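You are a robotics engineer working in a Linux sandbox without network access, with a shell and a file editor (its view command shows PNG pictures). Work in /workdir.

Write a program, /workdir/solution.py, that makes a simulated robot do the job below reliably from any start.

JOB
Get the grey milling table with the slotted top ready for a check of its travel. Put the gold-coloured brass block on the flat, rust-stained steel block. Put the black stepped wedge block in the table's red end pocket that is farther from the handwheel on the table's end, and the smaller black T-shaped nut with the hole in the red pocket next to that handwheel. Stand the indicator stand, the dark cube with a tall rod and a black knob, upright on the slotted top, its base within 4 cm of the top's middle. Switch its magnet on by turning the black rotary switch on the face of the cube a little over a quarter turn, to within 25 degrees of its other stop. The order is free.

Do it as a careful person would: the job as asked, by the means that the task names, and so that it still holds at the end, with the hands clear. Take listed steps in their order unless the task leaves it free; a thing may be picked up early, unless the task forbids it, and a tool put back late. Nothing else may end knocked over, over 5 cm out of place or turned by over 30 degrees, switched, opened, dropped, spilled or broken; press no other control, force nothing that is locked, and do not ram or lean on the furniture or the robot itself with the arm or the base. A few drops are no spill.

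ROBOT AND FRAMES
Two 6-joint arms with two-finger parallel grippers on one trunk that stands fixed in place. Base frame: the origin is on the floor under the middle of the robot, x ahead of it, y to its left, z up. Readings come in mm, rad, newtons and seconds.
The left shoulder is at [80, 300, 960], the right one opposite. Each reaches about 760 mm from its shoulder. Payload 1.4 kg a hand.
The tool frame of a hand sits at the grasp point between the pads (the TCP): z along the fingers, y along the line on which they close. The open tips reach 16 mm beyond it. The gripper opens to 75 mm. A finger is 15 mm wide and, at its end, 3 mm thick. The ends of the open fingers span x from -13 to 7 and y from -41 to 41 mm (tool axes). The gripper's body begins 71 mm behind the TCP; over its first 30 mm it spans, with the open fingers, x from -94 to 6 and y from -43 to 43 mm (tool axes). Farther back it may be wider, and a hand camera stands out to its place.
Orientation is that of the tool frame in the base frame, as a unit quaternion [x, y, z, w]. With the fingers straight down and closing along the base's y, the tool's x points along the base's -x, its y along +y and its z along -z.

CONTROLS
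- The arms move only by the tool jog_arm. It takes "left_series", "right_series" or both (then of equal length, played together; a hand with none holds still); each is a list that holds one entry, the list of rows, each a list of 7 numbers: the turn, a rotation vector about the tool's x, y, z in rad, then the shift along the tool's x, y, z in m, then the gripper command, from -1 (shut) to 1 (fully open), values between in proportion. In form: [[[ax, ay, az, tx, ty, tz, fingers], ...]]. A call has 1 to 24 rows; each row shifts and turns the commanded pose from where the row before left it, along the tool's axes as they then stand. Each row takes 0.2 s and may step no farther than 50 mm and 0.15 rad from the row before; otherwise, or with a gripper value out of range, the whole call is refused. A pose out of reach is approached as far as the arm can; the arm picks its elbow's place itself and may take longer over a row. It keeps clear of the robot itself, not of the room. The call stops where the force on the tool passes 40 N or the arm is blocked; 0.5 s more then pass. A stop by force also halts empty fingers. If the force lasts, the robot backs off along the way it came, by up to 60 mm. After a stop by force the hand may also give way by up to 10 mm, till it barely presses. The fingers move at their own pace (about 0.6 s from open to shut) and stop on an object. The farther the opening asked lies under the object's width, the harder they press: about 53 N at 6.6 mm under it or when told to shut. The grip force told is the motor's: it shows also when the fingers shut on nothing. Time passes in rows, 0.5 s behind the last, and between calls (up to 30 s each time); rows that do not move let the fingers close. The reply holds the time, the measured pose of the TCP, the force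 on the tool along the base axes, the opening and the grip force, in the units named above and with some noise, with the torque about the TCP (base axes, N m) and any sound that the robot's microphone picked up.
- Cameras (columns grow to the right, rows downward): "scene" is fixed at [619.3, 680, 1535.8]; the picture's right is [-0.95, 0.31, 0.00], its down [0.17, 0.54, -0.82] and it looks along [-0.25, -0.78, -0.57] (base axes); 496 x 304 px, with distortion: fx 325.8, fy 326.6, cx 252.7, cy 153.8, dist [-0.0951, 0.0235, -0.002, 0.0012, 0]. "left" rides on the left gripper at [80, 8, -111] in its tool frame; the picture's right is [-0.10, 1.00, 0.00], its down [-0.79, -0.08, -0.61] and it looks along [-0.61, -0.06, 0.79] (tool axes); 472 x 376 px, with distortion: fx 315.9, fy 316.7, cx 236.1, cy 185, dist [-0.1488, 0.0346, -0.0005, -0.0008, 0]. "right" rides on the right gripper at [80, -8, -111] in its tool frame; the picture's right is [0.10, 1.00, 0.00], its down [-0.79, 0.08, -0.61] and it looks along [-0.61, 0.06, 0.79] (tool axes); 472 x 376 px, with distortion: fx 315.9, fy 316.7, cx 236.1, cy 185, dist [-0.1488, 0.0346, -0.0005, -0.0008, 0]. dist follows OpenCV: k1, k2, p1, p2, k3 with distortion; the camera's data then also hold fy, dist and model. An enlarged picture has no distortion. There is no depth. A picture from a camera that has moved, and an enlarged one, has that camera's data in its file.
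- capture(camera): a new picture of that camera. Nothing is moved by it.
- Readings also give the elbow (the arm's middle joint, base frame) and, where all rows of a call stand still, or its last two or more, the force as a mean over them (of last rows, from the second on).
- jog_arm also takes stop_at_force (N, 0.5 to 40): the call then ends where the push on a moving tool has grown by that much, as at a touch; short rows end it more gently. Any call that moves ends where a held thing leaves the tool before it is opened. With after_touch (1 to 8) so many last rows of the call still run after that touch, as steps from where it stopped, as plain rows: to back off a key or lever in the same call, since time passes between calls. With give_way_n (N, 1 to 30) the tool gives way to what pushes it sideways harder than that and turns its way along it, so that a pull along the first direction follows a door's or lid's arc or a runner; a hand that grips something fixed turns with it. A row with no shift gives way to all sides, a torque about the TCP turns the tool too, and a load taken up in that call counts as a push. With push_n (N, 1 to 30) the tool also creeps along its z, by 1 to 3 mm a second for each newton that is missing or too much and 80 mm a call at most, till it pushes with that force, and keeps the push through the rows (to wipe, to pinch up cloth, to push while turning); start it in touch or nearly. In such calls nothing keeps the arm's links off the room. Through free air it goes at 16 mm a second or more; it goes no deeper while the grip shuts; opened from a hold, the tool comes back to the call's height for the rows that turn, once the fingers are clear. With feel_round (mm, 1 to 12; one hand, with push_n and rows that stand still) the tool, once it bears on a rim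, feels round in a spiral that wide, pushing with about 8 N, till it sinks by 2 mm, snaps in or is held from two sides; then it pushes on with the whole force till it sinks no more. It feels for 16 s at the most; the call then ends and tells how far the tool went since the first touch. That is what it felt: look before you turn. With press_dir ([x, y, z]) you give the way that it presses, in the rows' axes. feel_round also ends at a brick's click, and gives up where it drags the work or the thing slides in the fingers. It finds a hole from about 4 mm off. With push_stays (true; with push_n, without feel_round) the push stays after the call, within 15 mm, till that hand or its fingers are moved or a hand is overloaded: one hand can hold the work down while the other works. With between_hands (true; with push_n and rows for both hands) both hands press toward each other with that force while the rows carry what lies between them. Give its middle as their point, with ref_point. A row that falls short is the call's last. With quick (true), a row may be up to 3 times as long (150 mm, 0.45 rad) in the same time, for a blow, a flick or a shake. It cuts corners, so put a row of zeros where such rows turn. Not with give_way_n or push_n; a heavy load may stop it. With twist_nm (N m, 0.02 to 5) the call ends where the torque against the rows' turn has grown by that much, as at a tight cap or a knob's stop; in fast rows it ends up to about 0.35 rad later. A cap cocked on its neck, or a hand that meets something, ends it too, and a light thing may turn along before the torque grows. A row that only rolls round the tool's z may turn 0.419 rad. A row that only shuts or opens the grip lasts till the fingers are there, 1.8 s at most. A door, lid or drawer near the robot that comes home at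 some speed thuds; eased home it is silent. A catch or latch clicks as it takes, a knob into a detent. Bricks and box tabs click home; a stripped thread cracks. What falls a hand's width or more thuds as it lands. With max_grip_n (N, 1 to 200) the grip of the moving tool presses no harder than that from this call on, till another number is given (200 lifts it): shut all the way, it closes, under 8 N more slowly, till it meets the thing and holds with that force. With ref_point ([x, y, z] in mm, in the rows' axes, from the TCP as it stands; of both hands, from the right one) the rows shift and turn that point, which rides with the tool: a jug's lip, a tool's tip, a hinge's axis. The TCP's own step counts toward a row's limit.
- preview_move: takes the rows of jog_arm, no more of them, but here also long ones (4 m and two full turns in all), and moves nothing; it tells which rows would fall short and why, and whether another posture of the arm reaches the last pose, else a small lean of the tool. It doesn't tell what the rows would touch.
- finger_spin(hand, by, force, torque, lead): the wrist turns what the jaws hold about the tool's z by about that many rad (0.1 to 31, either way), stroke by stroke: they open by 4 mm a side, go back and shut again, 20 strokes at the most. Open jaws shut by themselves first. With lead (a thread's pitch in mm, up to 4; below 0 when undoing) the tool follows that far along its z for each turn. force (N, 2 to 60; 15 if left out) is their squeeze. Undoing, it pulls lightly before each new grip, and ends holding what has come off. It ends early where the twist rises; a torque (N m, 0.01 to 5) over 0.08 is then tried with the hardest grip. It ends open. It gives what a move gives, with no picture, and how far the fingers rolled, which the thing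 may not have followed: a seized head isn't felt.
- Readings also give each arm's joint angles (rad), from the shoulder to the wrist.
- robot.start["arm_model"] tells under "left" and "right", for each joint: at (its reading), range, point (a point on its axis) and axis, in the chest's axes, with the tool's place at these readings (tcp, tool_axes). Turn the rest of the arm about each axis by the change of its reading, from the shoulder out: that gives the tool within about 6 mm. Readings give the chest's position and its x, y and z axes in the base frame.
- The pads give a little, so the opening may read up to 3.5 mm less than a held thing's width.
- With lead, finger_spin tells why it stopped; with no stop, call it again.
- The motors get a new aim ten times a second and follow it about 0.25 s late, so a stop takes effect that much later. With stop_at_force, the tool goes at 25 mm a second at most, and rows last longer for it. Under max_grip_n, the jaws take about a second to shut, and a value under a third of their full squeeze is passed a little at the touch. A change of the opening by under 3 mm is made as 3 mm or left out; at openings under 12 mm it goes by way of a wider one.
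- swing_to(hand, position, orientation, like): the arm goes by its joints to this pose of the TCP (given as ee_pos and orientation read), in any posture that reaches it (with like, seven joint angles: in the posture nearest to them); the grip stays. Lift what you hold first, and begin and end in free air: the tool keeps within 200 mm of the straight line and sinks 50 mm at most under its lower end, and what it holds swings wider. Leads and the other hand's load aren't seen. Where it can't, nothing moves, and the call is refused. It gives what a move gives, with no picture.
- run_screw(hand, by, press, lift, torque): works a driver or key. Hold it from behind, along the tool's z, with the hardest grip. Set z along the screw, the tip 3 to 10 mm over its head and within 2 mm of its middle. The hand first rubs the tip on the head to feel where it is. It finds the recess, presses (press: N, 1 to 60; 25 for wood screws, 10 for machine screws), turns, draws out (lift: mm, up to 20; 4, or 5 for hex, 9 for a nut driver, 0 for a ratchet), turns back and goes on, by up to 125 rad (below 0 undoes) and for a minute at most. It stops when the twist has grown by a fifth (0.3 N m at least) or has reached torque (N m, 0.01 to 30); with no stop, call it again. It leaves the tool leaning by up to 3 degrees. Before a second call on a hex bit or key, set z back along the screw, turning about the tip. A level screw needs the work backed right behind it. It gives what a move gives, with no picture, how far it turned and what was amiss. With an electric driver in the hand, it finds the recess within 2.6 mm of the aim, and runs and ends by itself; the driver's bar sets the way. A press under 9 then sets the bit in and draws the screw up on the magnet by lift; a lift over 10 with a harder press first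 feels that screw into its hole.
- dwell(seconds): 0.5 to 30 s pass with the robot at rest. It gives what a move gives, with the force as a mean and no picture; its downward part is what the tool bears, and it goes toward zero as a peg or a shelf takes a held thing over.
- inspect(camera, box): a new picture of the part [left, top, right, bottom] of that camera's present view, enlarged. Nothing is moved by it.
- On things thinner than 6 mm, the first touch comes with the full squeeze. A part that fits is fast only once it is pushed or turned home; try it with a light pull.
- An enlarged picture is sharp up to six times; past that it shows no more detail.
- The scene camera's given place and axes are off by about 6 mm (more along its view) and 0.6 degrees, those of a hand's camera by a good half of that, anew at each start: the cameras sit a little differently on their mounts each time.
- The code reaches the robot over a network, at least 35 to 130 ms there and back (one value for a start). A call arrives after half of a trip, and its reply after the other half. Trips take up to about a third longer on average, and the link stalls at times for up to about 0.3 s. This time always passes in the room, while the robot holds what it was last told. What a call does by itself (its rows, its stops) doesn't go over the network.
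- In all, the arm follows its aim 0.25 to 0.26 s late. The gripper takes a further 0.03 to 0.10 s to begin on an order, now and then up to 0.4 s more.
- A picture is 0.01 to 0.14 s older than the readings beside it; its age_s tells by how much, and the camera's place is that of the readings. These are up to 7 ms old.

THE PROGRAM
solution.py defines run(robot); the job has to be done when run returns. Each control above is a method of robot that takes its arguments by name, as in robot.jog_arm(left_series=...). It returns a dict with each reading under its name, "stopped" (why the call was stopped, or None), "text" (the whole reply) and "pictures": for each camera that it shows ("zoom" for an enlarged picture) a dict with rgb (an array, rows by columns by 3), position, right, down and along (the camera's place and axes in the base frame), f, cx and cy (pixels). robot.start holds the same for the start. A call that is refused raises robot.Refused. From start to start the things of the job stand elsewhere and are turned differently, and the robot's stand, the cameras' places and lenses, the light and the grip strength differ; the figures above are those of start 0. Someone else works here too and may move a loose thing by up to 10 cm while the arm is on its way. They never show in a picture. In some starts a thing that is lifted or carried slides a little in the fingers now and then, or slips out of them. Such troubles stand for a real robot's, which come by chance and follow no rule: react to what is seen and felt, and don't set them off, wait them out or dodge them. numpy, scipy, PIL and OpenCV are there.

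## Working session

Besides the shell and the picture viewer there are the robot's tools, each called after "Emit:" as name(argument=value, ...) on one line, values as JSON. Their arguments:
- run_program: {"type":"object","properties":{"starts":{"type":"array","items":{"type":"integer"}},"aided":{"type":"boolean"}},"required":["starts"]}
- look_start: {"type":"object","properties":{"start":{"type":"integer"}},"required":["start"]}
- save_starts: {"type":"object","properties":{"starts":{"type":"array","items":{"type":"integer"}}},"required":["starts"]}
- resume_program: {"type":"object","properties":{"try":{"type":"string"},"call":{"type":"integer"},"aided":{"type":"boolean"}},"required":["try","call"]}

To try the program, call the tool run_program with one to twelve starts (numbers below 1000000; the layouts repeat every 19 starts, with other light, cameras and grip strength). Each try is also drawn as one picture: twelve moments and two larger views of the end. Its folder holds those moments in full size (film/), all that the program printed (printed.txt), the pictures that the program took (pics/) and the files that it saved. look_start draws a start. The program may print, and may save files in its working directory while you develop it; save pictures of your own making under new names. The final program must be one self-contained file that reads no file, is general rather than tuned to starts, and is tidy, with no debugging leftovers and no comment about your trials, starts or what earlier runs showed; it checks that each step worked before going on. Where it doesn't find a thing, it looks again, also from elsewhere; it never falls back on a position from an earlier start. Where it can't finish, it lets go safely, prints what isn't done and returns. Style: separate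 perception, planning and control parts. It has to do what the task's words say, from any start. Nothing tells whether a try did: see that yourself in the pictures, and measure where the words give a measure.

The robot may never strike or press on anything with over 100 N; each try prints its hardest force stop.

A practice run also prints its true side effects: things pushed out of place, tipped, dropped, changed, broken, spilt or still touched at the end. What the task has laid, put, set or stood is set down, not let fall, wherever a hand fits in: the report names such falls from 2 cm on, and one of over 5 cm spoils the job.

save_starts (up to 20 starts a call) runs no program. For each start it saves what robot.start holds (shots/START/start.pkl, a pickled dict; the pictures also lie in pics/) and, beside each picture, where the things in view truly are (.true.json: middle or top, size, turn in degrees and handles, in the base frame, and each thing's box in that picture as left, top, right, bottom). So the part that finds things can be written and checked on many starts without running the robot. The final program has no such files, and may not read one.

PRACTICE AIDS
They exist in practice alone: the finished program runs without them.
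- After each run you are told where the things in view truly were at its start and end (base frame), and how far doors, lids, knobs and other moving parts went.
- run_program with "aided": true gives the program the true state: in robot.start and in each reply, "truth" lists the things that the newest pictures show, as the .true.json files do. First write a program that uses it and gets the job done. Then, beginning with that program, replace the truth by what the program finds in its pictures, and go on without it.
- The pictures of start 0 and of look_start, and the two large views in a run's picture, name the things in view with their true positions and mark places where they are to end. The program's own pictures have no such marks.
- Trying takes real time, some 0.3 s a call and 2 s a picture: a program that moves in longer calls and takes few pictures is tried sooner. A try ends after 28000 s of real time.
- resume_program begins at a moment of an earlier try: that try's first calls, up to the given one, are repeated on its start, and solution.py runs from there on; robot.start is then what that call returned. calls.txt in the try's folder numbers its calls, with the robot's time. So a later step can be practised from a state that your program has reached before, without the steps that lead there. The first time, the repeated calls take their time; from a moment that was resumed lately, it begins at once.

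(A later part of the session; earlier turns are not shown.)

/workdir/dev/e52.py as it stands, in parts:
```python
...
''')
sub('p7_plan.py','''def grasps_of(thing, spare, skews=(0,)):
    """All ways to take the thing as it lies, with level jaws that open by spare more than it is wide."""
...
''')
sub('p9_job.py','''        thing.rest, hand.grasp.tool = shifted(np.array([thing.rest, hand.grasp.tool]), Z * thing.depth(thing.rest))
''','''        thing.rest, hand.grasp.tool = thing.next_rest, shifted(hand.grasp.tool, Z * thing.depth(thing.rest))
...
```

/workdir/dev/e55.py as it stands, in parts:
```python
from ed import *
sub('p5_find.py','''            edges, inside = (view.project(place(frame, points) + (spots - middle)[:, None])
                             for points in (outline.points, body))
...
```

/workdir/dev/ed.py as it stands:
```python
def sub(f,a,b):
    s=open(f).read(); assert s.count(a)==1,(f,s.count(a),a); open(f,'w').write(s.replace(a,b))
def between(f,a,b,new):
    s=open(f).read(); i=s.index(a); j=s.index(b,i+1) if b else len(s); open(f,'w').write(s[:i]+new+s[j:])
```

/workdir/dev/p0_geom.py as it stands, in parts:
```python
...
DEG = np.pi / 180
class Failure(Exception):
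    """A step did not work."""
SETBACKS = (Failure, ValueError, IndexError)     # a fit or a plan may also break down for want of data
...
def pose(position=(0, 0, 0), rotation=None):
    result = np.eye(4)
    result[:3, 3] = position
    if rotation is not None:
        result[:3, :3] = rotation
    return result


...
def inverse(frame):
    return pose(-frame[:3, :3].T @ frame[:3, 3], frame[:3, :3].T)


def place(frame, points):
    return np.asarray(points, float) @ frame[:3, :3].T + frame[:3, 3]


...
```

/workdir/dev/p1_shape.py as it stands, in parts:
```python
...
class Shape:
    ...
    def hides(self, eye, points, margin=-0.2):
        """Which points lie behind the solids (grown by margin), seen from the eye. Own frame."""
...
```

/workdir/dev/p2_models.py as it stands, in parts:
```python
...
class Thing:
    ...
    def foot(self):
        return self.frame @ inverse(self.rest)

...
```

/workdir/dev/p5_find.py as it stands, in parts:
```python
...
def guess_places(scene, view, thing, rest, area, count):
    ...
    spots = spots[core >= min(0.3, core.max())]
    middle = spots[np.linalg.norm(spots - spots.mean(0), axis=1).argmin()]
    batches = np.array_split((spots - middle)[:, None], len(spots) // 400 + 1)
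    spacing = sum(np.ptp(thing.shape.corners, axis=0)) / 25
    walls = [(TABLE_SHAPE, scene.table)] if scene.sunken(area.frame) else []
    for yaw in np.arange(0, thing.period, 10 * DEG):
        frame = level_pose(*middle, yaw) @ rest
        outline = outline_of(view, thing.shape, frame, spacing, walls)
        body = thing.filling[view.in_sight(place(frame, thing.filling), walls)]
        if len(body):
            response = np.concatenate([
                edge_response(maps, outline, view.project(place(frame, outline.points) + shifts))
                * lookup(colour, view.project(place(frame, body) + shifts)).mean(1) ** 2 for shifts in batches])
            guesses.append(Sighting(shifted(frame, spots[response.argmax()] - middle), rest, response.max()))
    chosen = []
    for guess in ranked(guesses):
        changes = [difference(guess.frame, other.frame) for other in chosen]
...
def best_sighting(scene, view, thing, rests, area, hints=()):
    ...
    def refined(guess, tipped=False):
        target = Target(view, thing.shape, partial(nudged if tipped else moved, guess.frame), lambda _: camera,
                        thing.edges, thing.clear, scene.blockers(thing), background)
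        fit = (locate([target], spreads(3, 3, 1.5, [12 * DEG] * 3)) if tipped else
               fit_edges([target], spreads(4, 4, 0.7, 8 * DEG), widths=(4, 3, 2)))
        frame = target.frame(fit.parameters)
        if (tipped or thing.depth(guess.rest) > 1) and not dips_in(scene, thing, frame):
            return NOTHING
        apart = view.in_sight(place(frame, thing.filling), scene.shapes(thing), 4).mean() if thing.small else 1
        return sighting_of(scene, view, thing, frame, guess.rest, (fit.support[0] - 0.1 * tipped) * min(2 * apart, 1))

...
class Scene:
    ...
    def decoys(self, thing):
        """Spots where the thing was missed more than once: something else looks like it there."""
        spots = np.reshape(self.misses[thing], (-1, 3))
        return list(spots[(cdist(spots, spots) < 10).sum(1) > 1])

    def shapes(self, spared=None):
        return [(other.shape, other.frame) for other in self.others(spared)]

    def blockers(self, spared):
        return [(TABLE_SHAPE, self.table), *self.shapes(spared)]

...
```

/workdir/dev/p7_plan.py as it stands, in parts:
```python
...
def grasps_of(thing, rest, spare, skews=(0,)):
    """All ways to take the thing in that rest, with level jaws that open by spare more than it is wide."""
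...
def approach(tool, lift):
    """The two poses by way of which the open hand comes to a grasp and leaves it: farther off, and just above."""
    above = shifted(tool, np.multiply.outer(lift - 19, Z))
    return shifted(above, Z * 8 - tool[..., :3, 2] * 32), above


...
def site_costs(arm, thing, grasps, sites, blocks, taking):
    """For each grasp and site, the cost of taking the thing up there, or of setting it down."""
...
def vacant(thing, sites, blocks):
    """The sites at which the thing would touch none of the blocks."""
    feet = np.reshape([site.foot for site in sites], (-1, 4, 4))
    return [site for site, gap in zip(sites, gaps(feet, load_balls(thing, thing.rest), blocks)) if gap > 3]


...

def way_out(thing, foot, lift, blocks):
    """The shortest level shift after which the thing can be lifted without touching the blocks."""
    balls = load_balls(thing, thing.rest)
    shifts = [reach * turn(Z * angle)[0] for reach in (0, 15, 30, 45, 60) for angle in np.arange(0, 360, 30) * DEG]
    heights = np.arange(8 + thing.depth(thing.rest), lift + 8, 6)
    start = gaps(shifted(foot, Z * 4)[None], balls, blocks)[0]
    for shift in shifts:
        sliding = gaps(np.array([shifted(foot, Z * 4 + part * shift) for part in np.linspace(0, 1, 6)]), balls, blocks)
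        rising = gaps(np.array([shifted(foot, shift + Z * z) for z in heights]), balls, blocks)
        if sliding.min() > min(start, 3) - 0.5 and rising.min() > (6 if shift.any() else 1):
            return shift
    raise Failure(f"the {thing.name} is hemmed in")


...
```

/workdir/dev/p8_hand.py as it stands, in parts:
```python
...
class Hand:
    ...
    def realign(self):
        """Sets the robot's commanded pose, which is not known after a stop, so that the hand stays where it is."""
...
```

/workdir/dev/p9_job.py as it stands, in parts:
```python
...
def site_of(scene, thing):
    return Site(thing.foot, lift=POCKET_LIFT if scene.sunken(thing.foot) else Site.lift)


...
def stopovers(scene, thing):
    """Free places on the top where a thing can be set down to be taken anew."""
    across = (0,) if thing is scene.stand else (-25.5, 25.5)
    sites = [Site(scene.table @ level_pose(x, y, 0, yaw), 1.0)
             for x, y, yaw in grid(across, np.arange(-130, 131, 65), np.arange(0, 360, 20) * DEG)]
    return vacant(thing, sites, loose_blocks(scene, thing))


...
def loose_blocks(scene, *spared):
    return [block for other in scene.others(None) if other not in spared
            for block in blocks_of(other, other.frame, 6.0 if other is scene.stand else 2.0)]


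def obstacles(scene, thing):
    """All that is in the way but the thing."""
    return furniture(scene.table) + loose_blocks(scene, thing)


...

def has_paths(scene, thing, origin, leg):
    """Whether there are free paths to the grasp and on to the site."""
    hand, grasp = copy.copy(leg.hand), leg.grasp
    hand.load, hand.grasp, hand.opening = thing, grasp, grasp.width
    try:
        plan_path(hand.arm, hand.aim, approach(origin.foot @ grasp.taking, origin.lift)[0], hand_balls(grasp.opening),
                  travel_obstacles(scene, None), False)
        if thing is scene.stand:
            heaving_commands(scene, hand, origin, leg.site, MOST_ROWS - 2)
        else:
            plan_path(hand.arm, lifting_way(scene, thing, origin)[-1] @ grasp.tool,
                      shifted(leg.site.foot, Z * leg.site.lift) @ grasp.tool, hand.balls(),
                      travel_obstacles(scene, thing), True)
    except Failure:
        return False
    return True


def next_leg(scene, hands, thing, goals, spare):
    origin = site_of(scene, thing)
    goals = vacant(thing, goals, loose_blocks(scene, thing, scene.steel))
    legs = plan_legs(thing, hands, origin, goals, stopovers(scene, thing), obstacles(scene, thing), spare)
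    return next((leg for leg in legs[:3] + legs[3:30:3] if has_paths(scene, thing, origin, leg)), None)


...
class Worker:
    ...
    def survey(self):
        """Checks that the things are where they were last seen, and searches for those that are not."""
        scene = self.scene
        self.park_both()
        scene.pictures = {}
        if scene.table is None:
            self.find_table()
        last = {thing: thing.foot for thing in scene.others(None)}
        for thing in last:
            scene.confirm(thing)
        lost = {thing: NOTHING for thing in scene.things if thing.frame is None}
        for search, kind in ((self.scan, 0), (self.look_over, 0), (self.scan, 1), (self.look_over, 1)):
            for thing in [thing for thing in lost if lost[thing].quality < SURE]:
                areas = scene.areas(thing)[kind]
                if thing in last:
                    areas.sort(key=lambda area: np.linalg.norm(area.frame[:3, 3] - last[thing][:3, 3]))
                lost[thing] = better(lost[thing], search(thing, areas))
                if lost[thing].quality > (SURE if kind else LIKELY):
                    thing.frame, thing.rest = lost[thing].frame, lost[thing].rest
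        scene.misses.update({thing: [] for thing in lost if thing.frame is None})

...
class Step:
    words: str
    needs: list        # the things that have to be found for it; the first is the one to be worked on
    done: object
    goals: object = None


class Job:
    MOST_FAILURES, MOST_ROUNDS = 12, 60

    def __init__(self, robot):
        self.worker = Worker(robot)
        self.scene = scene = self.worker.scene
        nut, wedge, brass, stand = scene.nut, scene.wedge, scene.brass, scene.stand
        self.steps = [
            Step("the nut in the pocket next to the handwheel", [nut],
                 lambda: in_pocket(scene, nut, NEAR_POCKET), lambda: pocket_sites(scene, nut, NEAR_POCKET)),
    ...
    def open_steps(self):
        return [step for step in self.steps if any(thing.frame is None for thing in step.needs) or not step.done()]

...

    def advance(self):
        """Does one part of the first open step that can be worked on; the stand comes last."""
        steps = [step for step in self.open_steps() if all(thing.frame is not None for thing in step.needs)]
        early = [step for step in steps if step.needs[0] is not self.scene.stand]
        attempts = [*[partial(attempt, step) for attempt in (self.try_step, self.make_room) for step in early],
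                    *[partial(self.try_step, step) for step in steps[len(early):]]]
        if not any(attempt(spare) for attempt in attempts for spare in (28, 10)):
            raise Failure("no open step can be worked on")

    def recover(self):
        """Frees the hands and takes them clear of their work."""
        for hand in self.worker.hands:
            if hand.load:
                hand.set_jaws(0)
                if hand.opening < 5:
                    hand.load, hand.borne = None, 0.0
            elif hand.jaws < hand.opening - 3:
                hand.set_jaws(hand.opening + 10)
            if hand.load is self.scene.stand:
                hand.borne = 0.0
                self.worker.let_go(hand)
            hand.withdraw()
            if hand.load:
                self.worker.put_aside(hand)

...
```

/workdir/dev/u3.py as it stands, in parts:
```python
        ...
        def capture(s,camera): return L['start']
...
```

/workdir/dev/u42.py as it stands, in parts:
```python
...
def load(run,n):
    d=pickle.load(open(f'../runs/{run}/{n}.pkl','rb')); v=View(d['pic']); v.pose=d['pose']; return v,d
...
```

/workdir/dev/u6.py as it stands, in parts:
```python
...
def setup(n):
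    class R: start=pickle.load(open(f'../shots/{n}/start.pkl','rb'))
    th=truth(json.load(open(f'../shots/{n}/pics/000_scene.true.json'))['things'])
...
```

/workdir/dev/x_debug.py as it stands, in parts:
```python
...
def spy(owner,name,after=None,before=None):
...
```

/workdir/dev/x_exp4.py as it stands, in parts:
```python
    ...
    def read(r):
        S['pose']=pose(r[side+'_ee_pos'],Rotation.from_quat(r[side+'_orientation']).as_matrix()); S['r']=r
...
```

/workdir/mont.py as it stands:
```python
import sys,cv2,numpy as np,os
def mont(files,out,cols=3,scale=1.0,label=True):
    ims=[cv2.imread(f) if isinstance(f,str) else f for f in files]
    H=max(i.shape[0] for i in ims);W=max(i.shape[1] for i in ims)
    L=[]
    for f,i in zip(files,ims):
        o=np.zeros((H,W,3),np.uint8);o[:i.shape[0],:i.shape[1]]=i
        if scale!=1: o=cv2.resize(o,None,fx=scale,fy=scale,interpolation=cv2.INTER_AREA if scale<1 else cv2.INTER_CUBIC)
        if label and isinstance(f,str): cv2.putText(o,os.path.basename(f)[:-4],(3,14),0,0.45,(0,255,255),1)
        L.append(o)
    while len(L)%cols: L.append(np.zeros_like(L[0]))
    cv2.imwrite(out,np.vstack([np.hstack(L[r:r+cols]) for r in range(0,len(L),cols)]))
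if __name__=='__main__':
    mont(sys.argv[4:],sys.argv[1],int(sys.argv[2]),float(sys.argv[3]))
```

```bash
cd /workdir; ls runs/032_start416 | head -20; cat runs/032_start416/printed.txt | head -30; sed -n 70,100p runs/032_start416/calls.txt | cut -c1-150; cat dev/p3_view.py; cat dev/ed.py
```

```text
calls.txt
film
film.png
pics
printed.txt
solution.py
Looking anew: a move of the right hand failed (stopped in row 7 (right hand): the held thing left the tool; the commanded pose is now the measured one).
Looking anew: the wedge block is not where it was.
Looking anew: the wedge block is not where it was.
Looking anew: the wedge block is not where it was.
Looking anew: the wedge block is not where it was.
Looking anew: the wedge block is not where it was.
Looking anew: the wedge block is not where it was.
Looking anew: the wedge block is not where it was.
Looking anew: the wedge block is not where it was.
Looking anew: the wedge block is not where it was.
Looking anew: the wedge block is not where it was.
Looking anew: the wedge block is not where it was.
Not done: the wedge in the pocket farther from the handwheel.
Not done: the brass block on the steel block.
Not done: the stand in the middle of the top.
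Not done: the magnet switched on.
70 141.4 s jog_arm
71 142.2 s jog_arm
72 143.0 s jog_arm
73 144.1 s jog_arm
74 145.1 s jog_arm
75 146.5 s jog_arm
76 148.6 s jog_arm
77 149.4 s swing_to
78 150.2 s jog_arm
79 155.6 s jog_arm
80 157.2 s jog_arm
81 157.3 s inspect
82 158.3 s inspect
83 158.7 s inspect
84 159.1 s inspect
85 159.6 s inspect
86 160.2 s inspect
87 161.3 s inspect
88 163.7 s inspect
89 164.2 s inspect
90 165.0 s inspect
91 165.9 s inspect
92 177.1 s jog_arm
93 178.4 s jog_arm
94 178.5 s capture
95 181.6 s jog_arm
96 181.7 s capture
97 187.6 s jog_arm
98 187.7 s capture
99 195.7 s jog_arm
100 197.5 s jog_arm


# ---------------------------------------------------------------- perception: pictures and edges

class View:
    """One picture with its camera. The pose starts as told and is improved by fitting."""

    def __init__(self, picture):
        self.rgb = np.ascontiguousarray(picture["rgb"])
        axes = np.c_[picture["right"], picture["down"], picture["along"]]
        self.told = pose(picture["position"], Rotation.from_matrix(axes).as_matrix())
        self.pose = self.told.copy()
        self.focal = np.array([picture["f"], picture.get("fy", picture["f"])], float)
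        self.centre = np.array([picture["cx"], picture["cy"]], float) - 0.5
        self.dist = np.array(picture.get("dist", np.zeros(5)), float)
        self.size = np.array(self.rgb.shape[1::-1])
        self.smooth = cv2.GaussianBlur(self.rgb.astype(np.float32), (0, 0), 0.7)
        self.fixtures = []     # shapes that ride with the camera, each with its pose in the camera's frame
        self.maps = {}

    def project(self, points, camera=None):
        """Pixels of base-frame points; points far outside the view land far outside the picture."""
        local = place(inverse(self.pose if camera is None else camera), points)
        depth = np.maximum(local[..., 2], 1e-3)
        x, y = local[..., 0] / depth, local[..., 1] / depth
        if self.dist.any():
            k1, k2, p1, p2, k3 = self.dist
            r2 = np.minimum(x * x + y * y, 1.6)
            radial = 1 + r2 * (k1 + r2 * (k2 + r2 * k3))
            x, y = (x * radial + 2 * p1 * x * y + p2 * (r2 + 2 * x * x),
                    y * radial + 2 * p2 * x * y + p1 * (r2 + 2 * y * y))
        return np.stack([x, y], -1) * self.focal + self.centre

    def contains(self, pixels, border=3):
        return ((pixels >= border) & (pixels < self.size - border)).all(-1)

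    def scale(self, point):
        """Pixels a millimetre at that point."""
        return self.focal[0] / np.linalg.norm(point - self.pose[:3, 3])

    def in_sight(self, points, blockers, margin=1.5):
        """Which points lie behind none of the blockers, each a shape with its pose, grown by margin."""
        free = np.ones(len(points), bool)
        for shape, frame in blockers:
            back = inverse(frame)
            free[free] = ~shape.hides(place(back, self.pose[:3, 3]), place(back, points[free]), margin)
        return free

    def sees(self, points, blockers=(), margin=1.5):
        fixtures = [(shape, self.pose @ frame) for shape, frame in self.fixtures]
        return self.contains(self.project(points)) & self.in_sight(points, [*fixtures, *blockers], margin)


def lookup(image, pixels):
    """The image's interpolated values at the pixels; zero outside."""
    flat = np.clip(pixels, -1e4, 1e4).reshape(-1, 2).astype(np.float32)
    padded = np.vstack([flat, np.zeros((1024 - len(flat) % 1024, 2), np.float32)]).reshape(-1, 1024, 2)
    values = cv2.remap(image, padded, None, cv2.INTER_LINEAR)
    return values.reshape(-1, *image.shape[2:])[:len(flat)].reshape(*pixels.shape[:-1], *image.shape[2:])


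@dataclass
class Outline:
    """The edge points of a shape that a view shows."""
    points: np.ndarray     # in the shape's frame
    normals: np.ndarray    # in the picture; they point away from the first face that is seen
    outer: np.ndarray      # whether the point is on a silhouette
    weights: np.ndarray    # less for inner edges and where edges crowd together; their sum is 1


def outline_of(view, shape, frame, spacing, blockers=()):
    points, along, first, second, smooth = shape.samples(spacing)
    eye = place(inverse(frame), view.pose[:3, 3])
    sight = unit(eye - points)
    facing = [(normal * sight).sum(1) > 0.02 for normal in (first, second)]
    brink = facing[0] != facing[1]
    keep = np.where(smooth, brink, facing[0] | facing[1]) & (np.abs((along * sight).sum(1)) < 0.97)
    keep[keep] = ~shape.hides(eye, points[keep])
    keep[keep] = view.sees(place(frame, points[keep]), blockers)
    front = np.where(facing[0][:, None], first, second)[keep]
    back = np.where(facing[0][:, None], second, first)[keep]
    points, along, sight, brink = points[keep], along[keep], sight[keep], brink[keep]
    away = unit(back - front * (back * front).sum(1, keepdims=True))
    across = unit(np.cross(along, sight))
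    across *= np.sign((across * away).sum(1, keepdims=True))
    outer = brink & ~shape.hides(eye, eye + 2 * (points + across - eye), 0)
    pixels = view.project(place(frame, points))
    normals = unit(view.project(place(frame, points + along)) - pixels)[:, ::-1] * [1, -1]
    normals *= np.sign(((view.project(place(frame, points + across)) - pixels) * normals).sum(1, keepdims=True))
    reach = max(0.7 * spacing * view.scale(frame[:3, 3]), 2.5)
    crowding = np.exp(-0.5 * (cdist(pixels, pixels) / reach) ** 2).sum(1)
    weights = np.select([outer, brink & bool(shape.solids)], [1, 0.15], 0.5 if shape.solids else 1) / crowding
    return Outline(points, normals, outer, weights / max(weights.sum(), 1e-9))
def sub(f,a,b):
    s=open(f).read(); assert s.count(a)==1,(f,s.count(a),a); open(f,'w').write(s.replace(a,b))
def between(f,a,b,new):
    s=open(f).read(); i=s.index(a); j=s.index(b,i+1) if b else len(s); open(f,'w').write(s[:i]+new+s[j:])
```

```bash
cd /workdir/dev; sed -n 100,222p p6_arm.py; cat lib.py
```

```text
    heading, tilt, lean = np.broadcast_arrays(heading, tilt, lean)
    return rotate_about(Z, heading) @ rotate_about(X, lean) @ rotate_about(-Y, tilt) @ FINGERS_DOWN


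def to_polar(arm, tool):
    """Bearing, radius and height about the arm's foot, heading from the bearing, tilt and lean."""
    x, y = tool[:2, 3] - arm.base[:2]
    heading, lean, pitch = Rotation.from_matrix(tool[:3, :3] @ FINGERS_DOWN).as_euler("ZXY")
    bearing = np.arctan2(y, x)
    return np.array([bearing, np.hypot(x, y), tool[2, 3], wrap(heading - bearing), -pitch, lean])


def from_polar(arm, polar):
    bearing, radius, height, heading, tilt, lean = np.moveaxis(np.asarray(polar, float), -1, 0)
    tool = np.tile(np.eye(4), (*bearing.shape, 1, 1))
    tool[..., :3, :3] = tool_axes(bearing + heading, tilt, lean)
    tool[..., :3, 3] = np.stack([arm.base[0] + radius * np.cos(bearing),
                                 arm.base[1] + radius * np.sin(bearing), height], -1)
    return tool


# ---------------------------------------------------------------- planning: clearance

def finger_balls():
    """Balls (x, y from the pad, z, radius) that fill a finger."""
    balls, z = [], 14.5
    while z > -58:
        low, high, thick = (np.interp(-z, -FINGER_CUTS[:, 0], FINGER_CUTS[:, i]) for i in (1, 2, 3))
        radius = thick / 2
        count = int((high - low - thick) / max(1.5 * radius, 5)) + 2
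        balls += [(x, radius, z, radius) for x in np.linspace(low + radius, high - radius, count)]
        z -= max(1.3 * radius, 4)
    return np.array([*balls, *[(x, 16, -62, 12) for x in (-78, -58, -38, -18, 0)]])


FINGER_BALLS = finger_balls()
BODY_BALLS = np.array([*[(x, y, -82, 14) for x, y in grid(np.linspace(-82, -6, 5), (-31, -10, 10, 31))],
                       *[(-44, 0, z, 32) for z in (-110, -135, -160)], (-82, 0, -108, 20),
                       *[(x, 0, -120, 9) for x in np.arange(-5, 70, 12)], (86, 0, -120, 20)])


def hand_balls(opening):
    """Balls that fill the hand, with a margin that grows with the distance from the tips."""
    fingers = FINGER_BALLS + [0, opening / 2, 0, 0]
    balls = np.vstack([fingers, fingers * [1, -1, 1, 1], BODY_BALLS])
    balls[:, 3] += 0.04 * np.hypot(balls[:, 0], balls[:, 2] - TIP)
    return balls


def load_balls(thing, frame):
    """Points all over the thing at that pose, as balls without a radius."""
    points = []
    for low, high in thing.boxes:
        lattice = grid(*[np.linspace(a, b, int((b - a) / 16) + 2) for a, b in zip(low, high)])
        points.append(lattice[(np.isclose(lattice, low) | np.isclose(lattice, high)).any(1)])
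    points = place(frame, np.vstack(points))
    return np.c_[points, np.zeros(len(points))]


def arm_balls(arm, joints):
    """Balls round the forearm and the wrist motors, in the base frame."""
    _, points, axes = arm.chain(joints)
    motor = axes[..., 4, :] * arm.senses[4]
    centres = [points[..., 2, :] + part * (points[..., 3, :] - points[..., 2, :]) for part in np.linspace(0, 1, 7)]
    centres += [points[..., 4, :] + reach * motor for reach in (-35, 0, 25)]
    centres.append((points[..., 3, :] + points[..., 4, :]) / 2)
    return np.stack(centres, -2), np.array([45.0] * 7 + [38.0] * 4)


@dataclass
class Block:
    """A box that is in the way."""
    frame: np.ndarray
    low: tuple
    high: tuple
    margin: float = 0.0

    def distance(self, points):
        beyond = (np.abs(place(inverse(self.frame), points) - np.add(self.low, self.high) / 2)
                  - np.subtract(self.high, self.low) / 2)
        outside = np.maximum(beyond, 0)
        inside = np.minimum(np.maximum(np.maximum(beyond[..., 0], beyond[..., 1]), beyond[..., 2]), 0)
        return np.sqrt(np.einsum("...i,...i", outside, outside)) + inside - self.margin


FAR_ENOUGH = 40.0


def gaps(frames, balls, blocks):
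    """For each of a stack of frames, the least gap between the blocks and the balls that ride in it."""
    centres = balls[:, :3] @ np.swapaxes(frames[:, :3, :3], 1, 2) + frames[:, None, :3, 3]
    middle = (balls[:, :3].min(0) + balls[:, :3].max(0)) / 2
    radius = (np.linalg.norm(balls[:, :3] - middle, axis=1) + balls[:, 3]).max()
    middles, least = frames[:, :3, :3] @ middle + frames[:, :3, 3], np.full(len(frames), FAR_ENOUGH)
    for block in blocks:
        near = block.distance(middles) - radius < least
        least[near] = np.minimum(least[near], (block.distance(centres[near]) - balls[:, 3]).min(1))
    return least


def clearance(arm, joints, balls, blocks):
    """For each posture, the least gap between the blocks and the arm with these tool-frame balls."""
    links, radii = arm_balls(arm, joints)
    return np.min([gaps(arm.forward(joints), balls, blocks),
                   *[(block.distance(links) - radii).min(1) for block in blocks]], 0)


def furniture(table):
    """The milling table with its slides, wheels and screws, and the bench under it."""
    bench = -TABLE_HEIGHT
    return [*[Block(table, low, high) for low, high in TABLE_BOXES],
            Block(table, (-150, -215, bench - 60), (900, 1200, bench)),
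            Block(table, (-135, -130, bench), (135, 135, -42), 4),
            Block(table, (-115, -60, bench), (-80, 65, -17), 6),
            Block(table, (-185, -45, -112), (-110, 60, -22), 8),
            Block(table, (-240, 20, -95), (-170, 55, -62), 8),
            Block(table, (-55, -245, -50), (55, -220, -3), 1),
            Block(table, (-45, -300, -68), (45, -262, 22), 6),
            Block(table, (0, -360, -65), (35, -290, -35), 8)]


def blocks_of(thing, frame, margin=3.0):
    return [Block(frame, low, high, margin) for low, high in thing.boxes]
import glob,os,pickle,sys,json
D=os.path.dirname(os.path.abspath(__file__))
for f in sorted(glob.glob(D+'/p[0-9]*_*.py')): exec(compile(open(f).read(),f,'exec'))
sys.path.insert(0,D+'/..')
from mont import mont
np.set_printoptions(precision=2,suppress=True,linewidth=180)
def draw(view,items,scale=1,gain=1.0):
    im=cv2.resize(np.clip(view.rgb[...,::-1]*gain,0,255).astype(np.uint8),None,fx=scale,fy=scale,interpolation=cv2.INTER_CUBIC)
    for k,(shape,frame) in enumerate(items):
        o=outline_of(view,shape,frame,max(0.5,5/scale/view.scale(frame[:3,3])))
        for p in view.project(place(frame,o.points)):
            x,y=((p+0.5)*scale-0.5).round().astype(int)
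            if 0<=x<im.shape[1] and 0<=y<im.shape[0]: im[y,x]=[(0,255,0),(255,255,0),(0,255,255),(255,0,255)][k%4]
    return im
def truth(lst): return {t['name']:t for t in lst}
```

```bash
cd /workdir/dev; mkdir -p old/c9; cp p*.py old/c9/; cat > e1.py <<'EOF'
from ed import *
sub('p3_view.py','''    def in_sight(self, points, blockers, margin=1.5):
        """Which points lie behind none of the blockers, each a shape with its pose, grown by margin."""
        free = np.ones(len(points), bool)
        for shape, frame in blockers:
            back = inverse(frame)
            free[free] = ~shape.hides(place(back, self.pose[:3, 3]), place(back, points[free]), margin)
        return free

''','')
sub('p3_view.py','''& self.in_sight(points, [*fixtures, *blockers], margin)
''','''& in_sight(self.pose, points, [*fixtures, *blockers], margin)


def in_sight(camera, points, blockers, margin=1.5):
    """Which points lie behind none of the blockers, each a shape with its pose, grown by margin."""
    free = np.ones(len(points), bool)
    for shape, frame in blockers:
        back = inverse(frame)
        free[free] = ~shape.hides(place(back, camera[:3, 3]), place(back, points[free]), margin)
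    return free
''')
sub('p5_find.py','view.in_sight(place(frame, thing.filling), walls)','in_sight(view.pose, place(frame, thing.filling), walls)')
sub('p5_find.py','view.in_sight(place(frame, thing.filling), scene.shapes(thing), 4)','in_sight(camera, place(frame, thing.filling), scene.shapes(thing), 4)')
sub('p5_find.py','''    def shapes(self, spared=None):''','''    def in_doubt(self, thing):
        return thing.frame is None or any(np.linalg.norm(spot - thing.foot[:3, 3]) < 10 for spot in self.decoys(thing))

    def shapes(self, spared=None):''')
sub('p9_job.py','for thing in scene.things if thing.frame is None}','for thing in scene.things if scene.in_doubt(thing)}')
sub('p9_job.py','for thing in lost if thing.frame is None})','for thing in lost if scene.in_doubt(thing)})')

s=open('p7_plan.py').read(); i=s.index('@dataclass\nclass Leg:'); j=s.index('def way_out(')
open('p7_plan.py','w').write(s[:i]+s[j:])
between('p9_job.py','def has_paths(','def has_paths(' and '    """Whether there are free paths','''@dataclass
class Leg:
    """One hand takes the thing with one grasp and sets it down at the site."""
    hand: object
    grasp: Grasp
    site: Site
    cost: float


LEG_COST = 4.0


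def sight_cost(scene, hand, thing, grasp):
    """Grows where the thing is hidden from the camera of the hand that comes to it. The stand towers over all."""
    if thing is scene.stand:
        return 0.0
    seen = min(in_sight(tool @ hand.mount, place(thing.frame, thing.filling), scene.blockers(thing), -0.5).mean()
               for tool in approach(thing.foot @ grasp.taking, site_of(scene, thing).lift))
    return (max(0.7 - seen, 0) / 0.12) ** 2


def plan_legs(scene, hands, thing, goals, spare):
    """First legs of the ways to bring the thing to a goal in up to three legs, the best first."""
    def taking(hand, grasps, sites):
        costs = site_costs(hand.arm, thing, grasps, sites, blocks, True)
        return LEG_COST + np.c_[[grasp.cost for grasp in grasps]] + costs

    def setting(hand, grasps, sites):
        return site_costs(hand.arm, thing, grasps, sites, blocks, False)

    def legs_to(sites, remaining):
        for hand in hands:
            costs = taking(hand, first, [site_of(scene, thing)])[:, 0]
            usable = [index for index in np.argsort(costs)[:60] if np.isfinite(costs[index])]
            if usable:
                costs[usable] += [sight_cost(scene, hand, thing, first[index]) for index in usable]
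                totals = costs[usable, None] + setting(hand, [first[index] for index in usable], sites) + remaining
                yield from (Leg(hand, first[i], sites[row.argmin()], row.min()) for i, row in zip(usable, totals))

    blocks, stops = obstacles(scene, thing), stopovers(scene, thing)
    first = grasps_of(thing, thing.rest, spare, np.multiply(thing.skews, DEG))
    later = grasps_of(thing, thing.next_rest, spare)
    legs = list(legs_to(goals, 0))
    if stops and legs and min(leg.cost for leg in legs) > 2.5 * LEG_COST:
        retaking = np.array([taking(hand, later, stops) for hand in hands])
        stopping = np.array([setting(hand, later, stops) for hand in hands])
        ending = np.array([setting(hand, later, goals).min(1) for hand in hands])
        remaining = np.full(len(stops), np.inf)
        for _ in range(2):
            remaining = (retaking + np.minimum(ending, (stopping + remaining).min(2))[..., None]).min((0, 1))
        legs += legs_to(stops, remaining)
    return sorted([leg for leg in legs if np.isfinite(leg.cost)], key=lambda leg: leg.cost)


def has_paths(scene, thing, leg):
''')
sub('p9_job.py','    hand, grasp = copy.copy(leg.hand), leg.grasp\n','    hand, grasp, origin = copy.copy(leg.hand), leg.grasp, site_of(scene, thing)\n')
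between('p9_job.py','def next_leg(','\n\n# ------','''def next_leg(scene, hands, thing, goals, spare):
    goals = vacant(thing, goals, loose_blocks(scene, thing, scene.steel))
    legs = plan_legs(scene, hands, thing, goals, spare) if goals else []
    return next((leg for leg in legs[:3] + legs[3:30:3] if has_paths(scene, thing, leg)), None)
''')
sub('p9_job.py','''    goals: object = None

''','''    goals: object = None
    failures: int = 0

''')
between('p9_job.py','    def advance(self):','    def recover(self):','''    def advance(self):
        """Does one part of an open step. The stand comes last, and a step that keeps failing lets the others pass."""
        attempts = []
        for step in self.open_steps():
            if all(thing.frame is not None for thing in step.needs):
                ranks = {self.try_step: 3} if self.scene.stand in step.needs else {self.try_step: 0, self.make_room: 2}
                attempts += [(rank + step.failures // 2, attempt, step) for attempt, rank in ranks.items()]
        for _, attempt, step in sorted(attempts, key=lambda entry: entry[0]):
            try:
                if any(attempt(step, spare) for spare in (28, 10)):
                    return
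            except SETBACKS:
                step.failures += 1
                raise
        raise Failure("no open step can be worked on")

''')
sub('p9_job.py','MOST_FAILURES, MOST_ROUNDS = 12, 60','MOST_FAILURES, MOST_ROUNDS = 16, 70')
EOF
PYTHONPATH=. python e1.py; grep -n "in_sight" p*.py u4*.py | cut -c1-160; awk 'length>120{print FILENAME": "FNR}' p*.py; ls ../shots | tr '\n' ' '; grep -n "MOST_ROUNDS" p9_job.py
```

```text
p3_view.py:43:        return self.contains(self.project(points)) & in_sight(self.pose, points, [*fixtures, *blockers], margin)
p3_view.py:46:def in_sight(camera, points, blockers, margin=1.5):
p5_find.py:100:        body = thing.filling[in_sight(view.pose, place(frame, thing.filling), walls)]
p5_find.py:163:        apart = in_sight(camera, place(frame, thing.filling), scene.shapes(thing), 4).mean() if thing.small else 1
p9_job.py:175:    seen = min(in_sight(tool @ hand.mount, place(thing.frame, thing.filling), scene.blockers(thing), -0.5).mean()
0 1 10 11 12 13 14 15 16 17 18 2 3 4 5 6 7 8 9 532:    MOST_FAILURES, MOST_ROUNDS = 16, 70
637:        for _ in range(self.MOST_ROUNDS):
```

```bash
cd /workdir/dev; cp lib.py u6.py old/c9/; sed -i "s#'../shots#'/workdir/shots#g; s#f'../shots#f'/workdir/shots#g" old/c9/u6.py; sed -i "s#sys.path.insert(0,D+'/..')#sys.path.insert(0,'/workdir')#" old/c9/lib.py
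(cd old/c9; OMP_NUM_THREADS=1 timeout 560 python u6.py $(seq 0 18) > /tmp/old.txt 2>&1 &) ; OMP_NUM_THREADS=1 timeout 560 python u6.py $(seq 0 18) > /tmp/new.txt 2>&1; sleep 5; cat /tmp/new.txt; diff <(sed 's/ [0-9]*$//' /tmp/old.txt) <(sed 's/ [0-9]*$//' /tmp/new.txt)
```

```text
0 T-n:r22/t27>(-26,-130,-120) T-n:r12/t35>(0,-196,180) wed:r17/t48>(-48,192,-10) bra:l25/t48>(-99,294,180) ind:l12/t85>(0,-4,-130) sw:l 11
1 T-n:r22/t39>(-26,-130,-120) T-n:r12/t42>(0,-196,180) wed:l17/t60>(0,192,-160) bra:l25/t48>(-99,294,-165) ind:l12/t85>(0,-4,-130) sw:l 12
2 T-n:r12/t42>(0,-196,0) wed:r25/t45>(0,192,180) bra:r50/t51/s12>(-125,357,57) ind:r12/t85>(0,-4,-90) sw:r 10
3 T-n:r12/t28>(0,-196,0) wed:r17/t57>(0,192,-90) bra:l25/t45>(-99,400,161) ind:l12/t85>(0,-4,-130) sw:l 6
4 T-n:r12/t35>(0,-196,180) wed:r17/t42>(0,192,170) bra:r25/t28>(-127,277,84) ind:r12/t75>(0,-4,-100) sw:r 7
5 T-n:r22/t39>(-26,-130,60) T-n:r12/t42>(0,-196,0) wed:r25/t60>(-48,192,10) bra:l50/t51>(-111,276,175) ind:l12/t85>(0,-4,-120) sw:l 9
6 T-n:r22/t35>(-26,-130,-120) T-n:r12/t35>(0,-196,180) wed:l25/t39>(0,192,0) bra:l25/t42>(-77,382,-137) ind:l12/t75>(0,-4,-80) sw:r 13
7 T-n:r22/t39>(-26,-130,-40) T-n:r12/t39>(0,-196,0) wed:r17/t51>(-48,192,-20) bra:l25/t54>(-99,294,-165) ind:l12/t95>(-14,10,-130) sw:l 9
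8 T-n:r12/t42>(0,-196,0) wed:r25/t51>(-25,192,0) bra:r25/t51>(-89,376,146) ind:l12/t85>(0,130,-120) ind:r12/t75>(0,-4,-100) sw:r 8
9 T-n:r12/t39>(0,-196,0) wed:r17/t48>(-48,192,-20) bra:l25/t57>(-124,282,7) ind:l12/t85>(0,130,-20) ind:r12/t75>(0,-4,-70) sw:r 8
10 T-n:r22/t42>(-26,-130,-120) T-n:r12/t42>(0,-196,180) wed:r17/t60>(-48,192,-80) bra:l25/t48>(-118,279,-110) ind:l12/t85>(0,-4,-120) sw:l 11
11 T-n:r22/t35>(-48,-196,10) bra:r50/t28>(-99,356,40) wed:r25/t35>(-26,130,160) ind:r12/t75>(0,-4,-100) wed:r25/t35>(0,192,180) sw:r 38
12 T-n:r22/t39>(-26,-65,-40) T-n:r12/t39>(0,-196,0) wed:r17/t45>(-48,192,-20) bra:r25/t35>(-99,294,-15) ind:r12/t85>(0,-4,-100) sw:r 9
13 T-n:r12/t28>(0,-196,0) wed:r17/t48>(-48,192,170) bra:l50/t35>(-115,325,-56) ind:l12/t75>(0,-4,-130) sw:l 6
14 T-n:r12/t35>(0,-196,0) wed:r25/t42>(-48,192,180) bra:r25/t45>(-120,331,-12) ind:l12/t95>(0,130,20) ind:r12/t75>(0,-4,-60) sw:r 8
15 T-n:r12/t35>(0,-196,180) wed:l17/t54>(0,192,10) bra:l25/t39>(-44,346,61) ind:l12/t75>(0,-4,-130) sw:l 6
16 T-n:r22/t39>(-26,-130,60) T-n:r12/t42>(0,-196,0) wed:l17/t60>(0,192,-160) bra:l25/t57>(-88,408,29) ind:l12/t85>(0,-4,-130) sw:l 13
17 T-n:r22/t39>(-26,-130,-40) T-n:r12/t39>(0,-196,0) wed:r17/t51>(-48,192,-20) bra:l25/t54>(-99,294,-165) ind:l12/t95>(-14,10,-130) sw:l 9
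18 T-n:r22/t39>(-26,-130,-140) T-n:r12/t35>(0,-196,180) wed:r17/t48>(-48,192,-20) bra:r25/t42>(-99,294,-45) ind:l12/t85>(0,130,-100) ind:r12/t75>(0,-4,-100) sw:r 11
7c7
< 6 T-n:r22/t35>(-26,-130,-120) T-n:r12/t35>(0,-196,180) wed:l25/t42>(0,192,0) bra:l25/t42>(-77,382,-137) ind:l12/t75>(0,-4,-80) sw:r
---
> 6 T-n:r22/t35>(-26,-130,-120) T-n:r12/t35>(0,-196,180) wed:l25/t39>(0,192,0) bra:l25/t42>(-77,382,-137) ind:l12/t75>(0,-4,-80) sw:r
```

```bash
cd /workdir/dev; cp ../solution.py old/solution_run032.py; ./mk.sh x_debug.py; cat mk.sh lg.sh
```

```text
#!/bin/bash
cd /workdir/dev; cat p[0-9]_*.py "$@" > ../solution.py
#!/bin/bash
# brief log: ./lg.sh RUN [from]
grep -v -E '^\[[0-9]+ [0-9]+s\] +(l|r) [0-9]+ at|examine|camera OK|mount|== (lower|lift|release|take|set_down)' /workdir/runs/$1/log.txt | sed -E 's/ +/ /g; s/ cam \[[^]]*\] \[[^]]*\]//; s/ sd \[.*//' | cut -c1-170 | tail -n +${2:-1}
```

Emit:
resume_program(try="032_start416", call=80)

```text
start 416: the program ran to its end; ended at 157 s after 0 calls; force stops 0; side effects: step block was let fall 5 cm into its place; picture: runs/033_start416/film.png
truly, at the start (base frame, mm): brass block middle [550.0, -30.0, 990.0], turned -90.0 degrees; steel block middle [480.0, 170.0, 890.0], turned -90.0 degrees; step block middle [550.0, -130.0, 992.0], turned -88.0 degrees; left red pocket top [579.0, 70.0, 961.0], turned -90.0 degrees; T-slot nut middle [550.0, -220.0, 984.0], turned -90.0 degrees; right red pocket top [578.0, -318.0, 961.0], turned -90.0 degrees; magnetic indicator stand middle [600.0, 230.0, 992.0], turned -90.0 degrees; slotted table top top [579.0, -128.0, 977.0], turned -90.0 degrees; magnet switch middle [564.0, 229.0, 906.0], turned to 0.0 degrees (shut 0.0, open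 100.0); front handwheel middle [411.0, -114.0, 911.0], turned to -1.4 degrees (shut 0.0, open 360.0); front handwheel grip middle [368.0, -84.0, 898.0], turned to -0.3 degrees (shut 0.0, open 360.0); right wing screw middle [477.0, -166.0, 946.0], turned to 0.0 degrees (shut 0.0, open 180.0); stand arm middle [613.0, 234.0, 985.0], turned to -0.0 degrees (shut 0.0, open 360.0); stand clamp middle [600.0, 230.0, 1012.0], slid to -0.0 (shut -10.0, open 75.0); clamp knob middle [602.0, 201.0, 1012.0], turned to 180.0 degrees (shut 0.0, open 180.0); left wing screw middle [477.0, -75.0, 946.0], turned to 0.0 degrees (shut 0.0, open 180.0)
truly, at the end (base frame, mm): brass block middle [550.0, -30.0, 990.0], turned -90.0 degrees; steel block middle [480.0, 170.0, 890.0], turned -90.0 degrees; step block middle [555.0, -58.0, 992.0], turned -91.0 degrees; left red pocket top [579.0, 70.0, 961.0], turned -90.0 degrees; T-slot nut middle [581.0, -322.0, 968.0], turned 0.0 degrees; right red pocket top [578.0, -318.0, 961.0], turned -90.0 degrees; magnetic indicator stand middle [600.0, 230.0, 992.0], turned -90.0 degrees; slotted table top top [579.0, -128.0, 977.0], turned -90.0 degrees; magnet switch middle [564.0, 229.0, 906.0], turned to 0.0 degrees (shut 0.0, open 100.0); end handwheel middle [578.0, -403.0, 954.0], turned to 0.4 degrees (shut 0.0, open 360.0); end handwheel grip middle [596.0, -447.0, 927.0], turned to -0.0 degrees (shut 0.0, open 360.0); right wing screw middle [477.0, -166.0, 946.0], turned to 0.0 degrees (shut 0.0, open 180.0)
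truly, parts that move: magnet switch turns from 0 (shut) to 100 (open) degrees: 0 at the start, 0 to 0 on the way, 0 at the end; front handwheel turns from 0 (shut) to 360 (open) degrees: -1.4 at the start, -1.5 to -1.4 on the way, -1.5 at the end; front handwheel grip turns from 0 (shut) to 360 (open) degrees: -0.3 at the start, -0.3 to -0.3 on the way, -0.3 at the end; right wing screw turns from 0 (shut) to 180 (open) degrees: 0 at the start, 0 to 0 on the way, 0 at the end; stand arm turns from 0 (shut) to 360 (open) degrees: -0 at the start, -0 to -0 on the way, -0 at the end; stand clamp slides from -10 (shut) to 75 (open) mm: -0 at the start, -0 to -0 on the way, -0 at the end; clamp knob turns from 0 (shut) to 180 (open) degrees: 180 at the start, 180 to 180 on the way, 180 at the end; left wing screw turns from 0 (shut) to 180 (open) degrees: 0 at the start, 0 to 0 on the way, 0 at the end
^^^^^^^
  File "solution.py", line 2452, in run
    job = Job(robot)
  File "solution.py", line 2498, in g
    r=f(*a,**k)
  File "solution.py", line 2330, in __init__
    self.worker = Worker(robot)
                  ~~~~~~^^^^^^^
  File "solution.py", line 2043, in __init__
    self.hands = [Hand(robot, side) for side in ("left", "right")]
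                  ~~~~^^^^^^^^^^^^^
  File "solution.py", line 1624, in __init__
    self.mount = inverse(self.reading) @ View(robot.start["pictures"][side]).told
                                              ~~~~~~~~~~~~~~~~~~~~~~~^^^^^^
KeyError: 'left'
```

```bash
cd /workdir/dev; ls x_* ; cat x_res*.py 2>/dev/null | head -40; grep -n "robot.start\|start\[" p*.py
```

```text
x_base.py
x_debug.py
x_exp1.py
x_exp2.py
x_exp3.py
x_exp4.py
x_exp5.py
x_extra4.py
x_extra6.py
x_fb.py
x_halt.py
x_roll.py
x_unflip.py
p6_arm.py:24:        model = start["arm_model"][side]
p6_arm.py:25:        chest = pose(start["chest position"], np.transpose(start["chest axes"]))
p8_hand.py:58:        self.nominal = Arm(robot.start, side)
p8_hand.py:60:        self.take_readings(robot.start)
p8_hand.py:63:        self.mount = inverse(self.reading) @ View(robot.start["pictures"][side]).told
p9_job.py:103:    raised = np.array([start[0], start[1] - 25, max(start[2], parked[2] - 60), 0, 15 * DEG, 0])
p9_job.py:104:    return np.array([start, raised, [start[0], *parked[1:]], parked])
```

```bash
cd /workdir/dev; cat > x_resume.py <<'EOF'


_run2=run
class Resumed:
    def __init__(s,robot):
        s.r=robot; s.Refused=robot.Refused; s.start=dict(robot.start)
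        pics={k:robot.capture(camera=k)['pictures'][k] for k in ('left','right')}
        s.start['pictures']=pics
        if 'arm_model' not in s.start: s.start['arm_model']=ARM_MODEL
    def __getattr__(s,n): return getattr(s.r,n)
spy(Worker,'__init__',lambda r,w,robot:[h.realign() for h in w.hands])
def run(robot): _run2(Resumed(robot))
EOF
python - <<'EOF' >> x_resume.py
import pickle,json,numpy as np
s=pickle.load(open('/workdir/shots/17/start.pkl','rb'))
print('ARM_MODEL=',json.dumps(s['arm_model'],default=lambda a:np.asarray(a).tolist()))
EOF
tail -c 600 x_resume.py; ./mk.sh x_debug.py x_resume.py
```

```text
0, 0.0], [0.03491, 3.05433], [-1.53589, 1.53589], [0.03491, 3.10669], [-2.05949, 2.05949]], "point": [[60.0, -300.0, -40.9], [80.0, -300.1, 0.0], [80.0, -300.1, 0.0], [117.1, -300.2, 261.4], [349.8, -301.2, 164.1], [388.4, -301.4, 89.7], [348.5, -301.0, 54.8]], "axis": [[0.0, 0.0, 1.0], [0.0042, 1.0, 0.0], [0.0, 0.0, 0.0], [0.0042, 1.0, 0.0], [0.0042, 1.0, 0.0], [-0.9999, 0.0042, 0.012], [-0.012, 0.0044, -0.9999]], "slides": [false, false, false, false, false, false, false], "tcp": [303.0, -300.5, -75.6], "tool_axes": [[-0.9999, 0.0, 0.012], [0.0001, 1.0, 0.0044], [-0.012, 0.0044, -0.9999]]}}
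```

Emit:
resume_program(try="032_start416", call=80)

```text
start 416: the program crashed; ended at 157 s after 0 calls; force stops 0; side effects: step block was let fall 5 cm into its place; picture: runs/034_start416/film.png
truly, at the start (base frame, mm): brass block middle [550.0, -30.0, 990.0], turned -90.0 degrees; steel block middle [480.0, 170.0, 890.0], turned -90.0 degrees; step block middle [550.0, -130.0, 992.0], turned -88.0 degrees; left red pocket top [579.0, 70.0, 961.0], turned -90.0 degrees; T-slot nut middle [550.0, -220.0, 984.0], turned -90.0 degrees; right red pocket top [578.0, -318.0, 961.0], turned -90.0 degrees; magnetic indicator stand middle [600.0, 230.0, 992.0], turned -90.0 degrees; slotted table top top [579.0, -128.0, 977.0], turned -90.0 degrees; magnet switch middle [564.0, 229.0, 906.0], turned to 0.0 degrees (shut 0.0, open 100.0); front handwheel middle [411.0, -114.0, 911.0], turned to -1.4 degrees (shut 0.0, open 360.0); front handwheel grip middle [368.0, -84.0, 898.0], turned to -0.3 degrees (shut 0.0, open 360.0); right wing screw middle [477.0, -166.0, 946.0], turned to 0.0 degrees (shut 0.0, open 180.0); stand arm middle [613.0, 234.0, 985.0], turned to -0.0 degrees (shut 0.0, open 360.0); stand clamp middle [600.0, 230.0, 1012.0], slid to -0.0 (shut -10.0, open 75.0); clamp knob middle [602.0, 201.0, 1012.0], turned to 180.0 degrees (shut 0.0, open 180.0); left wing screw middle [477.0, -75.0, 946.0], turned to 0.0 degrees (shut 0.0, open 180.0)
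truly, at the end (base frame, mm): brass block middle [550.0, -30.0, 990.0], turned -90.0 degrees; steel block middle [480.0, 170.0, 890.0], turned -90.0 degrees; step block middle [555.0, -58.0, 992.0], turned -91.0 degrees; left red pocket top [579.0, 70.0, 961.0], turned -90.0 degrees; T-slot nut middle [581.0, -322.0, 968.0], turned 0.0 degrees; right red pocket top [578.0, -318.0, 961.0], turned -90.0 degrees; magnetic indicator stand middle [600.0, 230.0, 992.0], turned -90.0 degrees; slotted table top top [579.0, -128.0, 977.0], turned -90.0 degrees; magnet switch middle [564.0, 229.0, 906.0], turned to 0.0 degrees (shut 0.0, open 100.0); end handwheel middle [578.0, -403.0, 954.0], turned to 0.4 degrees (shut 0.0, open 360.0); end handwheel grip middle [596.0, -447.0, 927.0], turned to -0.0 degrees (shut 0.0, open 360.0); right wing screw middle [477.0, -166.0, 946.0], turned to 0.0 degrees (shut 0.0, open 180.0)
truly, parts that move: magnet switch turns from 0 (shut) to 100 (open) degrees: 0 at the start, 0 to 0 on the way, 0 at the end; front handwheel turns from 0 (shut) to 360 (open) degrees: -1.4 at the start, -1.4 to -1.4 on the way, -1.4 at the end; front handwheel grip turns from 0 (shut) to 360 (open) degrees: -0.3 at the start, -0.3 to -0.3 on the way, -0.3 at the end; right wing screw turns from 0 (shut) to 180 (open) degrees: 0 at the start, 0 to 0 on the way, 0 at the end; stand arm turns from 0 (shut) to 360 (open) degrees: -0 at the start, -0 to -0 on the way, -0 at the end; stand clamp slides from -10 (shut) to 75 (open) mm: -0 at the start, -0 to -0 on the way, -0 at the end; clamp knob turns from 0 (shut) to 180 (open) degrees: 180 at the start, 180 to 180 on the way, 180 at the end; left wing screw turns from 0 (shut) to 180 (open) degrees: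 0 at the start, 0 to 0 on the way, 0 at the end
y>", line 88, in _run_code
          ~~~~~~~~~~~~~~^^^^^^^^^^^^^^^
  File "<frozen runpy>", line 294, in run_path
  File "<frozen runpy>", line 98, in _run_module_code
  File "<frozen runpy>", line 88, in _run_code
  File "solution.py", line 2573, in <module>
    ARM_MODEL= {"left": {"at": [0.00436, 0.46181, 0.0, 1.62717, 1.04353, 1.56521, -0.00593], "range": [[-2.58309, 3.01942], [-1.53589, 2.05949], [0.0, 0.0], [0.03491, 3.05433], [-1.53589, 1.53589], [0.03491, 3.10669], [-2.05949, 2.05949]], "point": [[60.0, 300.0, -40.9], [80.0, 299.9, 0.0], [80.0, 299.9, 0.0], [197.6, 299.4, 236.4], [440.2, 298.3, 167.2], [480.4, 298.2, 93.5], [441.2, 298.1, 57.9]], "axis": [[0.0, 0.0, -1.0], [0.0044, 1.0, 0.0], [0.0, 0.0, 0.0], [0.0044, 1.0, 0.0], [0.0044, 1.0, 0.0], [0.9999, -0.0044, 0.0093], [-0.0092, 0.0056, 0.9999]], "slides": [false, false, false, false, false, false, false], "tcp": [398.4, 297.9, -73.5], "tool_axes": [[-0.9999, 0.0103, -0.0093], [0.0103, 0.9999, -0.0055], [0.0092, -0.0056, -0.9999]]}, "right": {"at": [-0.00419, 0.14102, 0.0, 2.06577, 0.94684, 1.56643, -0.00419], "range": [[-2.58309, 3.01942], [-1.53589, 2.05949], [0.0, 0.0], [0.03491, 3.05433], [-1.53589, 1.53589], [0.03491, 3.10669], [-2.05949, 2.05949]], "point": [[60.0, -300.0, -40.9], [80.0, -300.1, 0.0], [80.0, -300.1, 0.0], [117.1, -300.2, 261.4], [349.8, -301.2, 164.1], [388.4, -301.4, 89.7], [348.5, -301.0, 54.8]], "axis": [[0.0, 0.0, 1.0], [0.0042, 1.0, 0.0], [0.0, 0.0, 0.0], [0.0042, 1.0, 0.0], [0.0042, 1.0, 0.0], [-0.9999, 0.0042, 0.012], [-0.012, 0.0044, -0.9999]], "slides": [false, false, false, false, false, false, false], "tcp": [303.0, -300.5, -75.6], "tool_axes": [[-0.9999, 0.0, 0.012], [0.0001, 1.0, 0.0044], [-0.012, 0.0044, -0.9999]]}}
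                                                                                                                                                                                                                                                                                                                                                                                                                                                                                                                                                                                             ^^^^^
NameError: name 'false' is not defined. Did you mean: 'False'?
```

```bash
cd /workdir/dev; sed -i 's/false/False/g' x_resume.py; ./mk.sh x_debug.py x_resume.py; cd /tmp && python -c "import runpy; runpy.run_path('/workdir/solution.py'); print('ok')"; rm -f /tmp/log.txt
```

```text
ok
```

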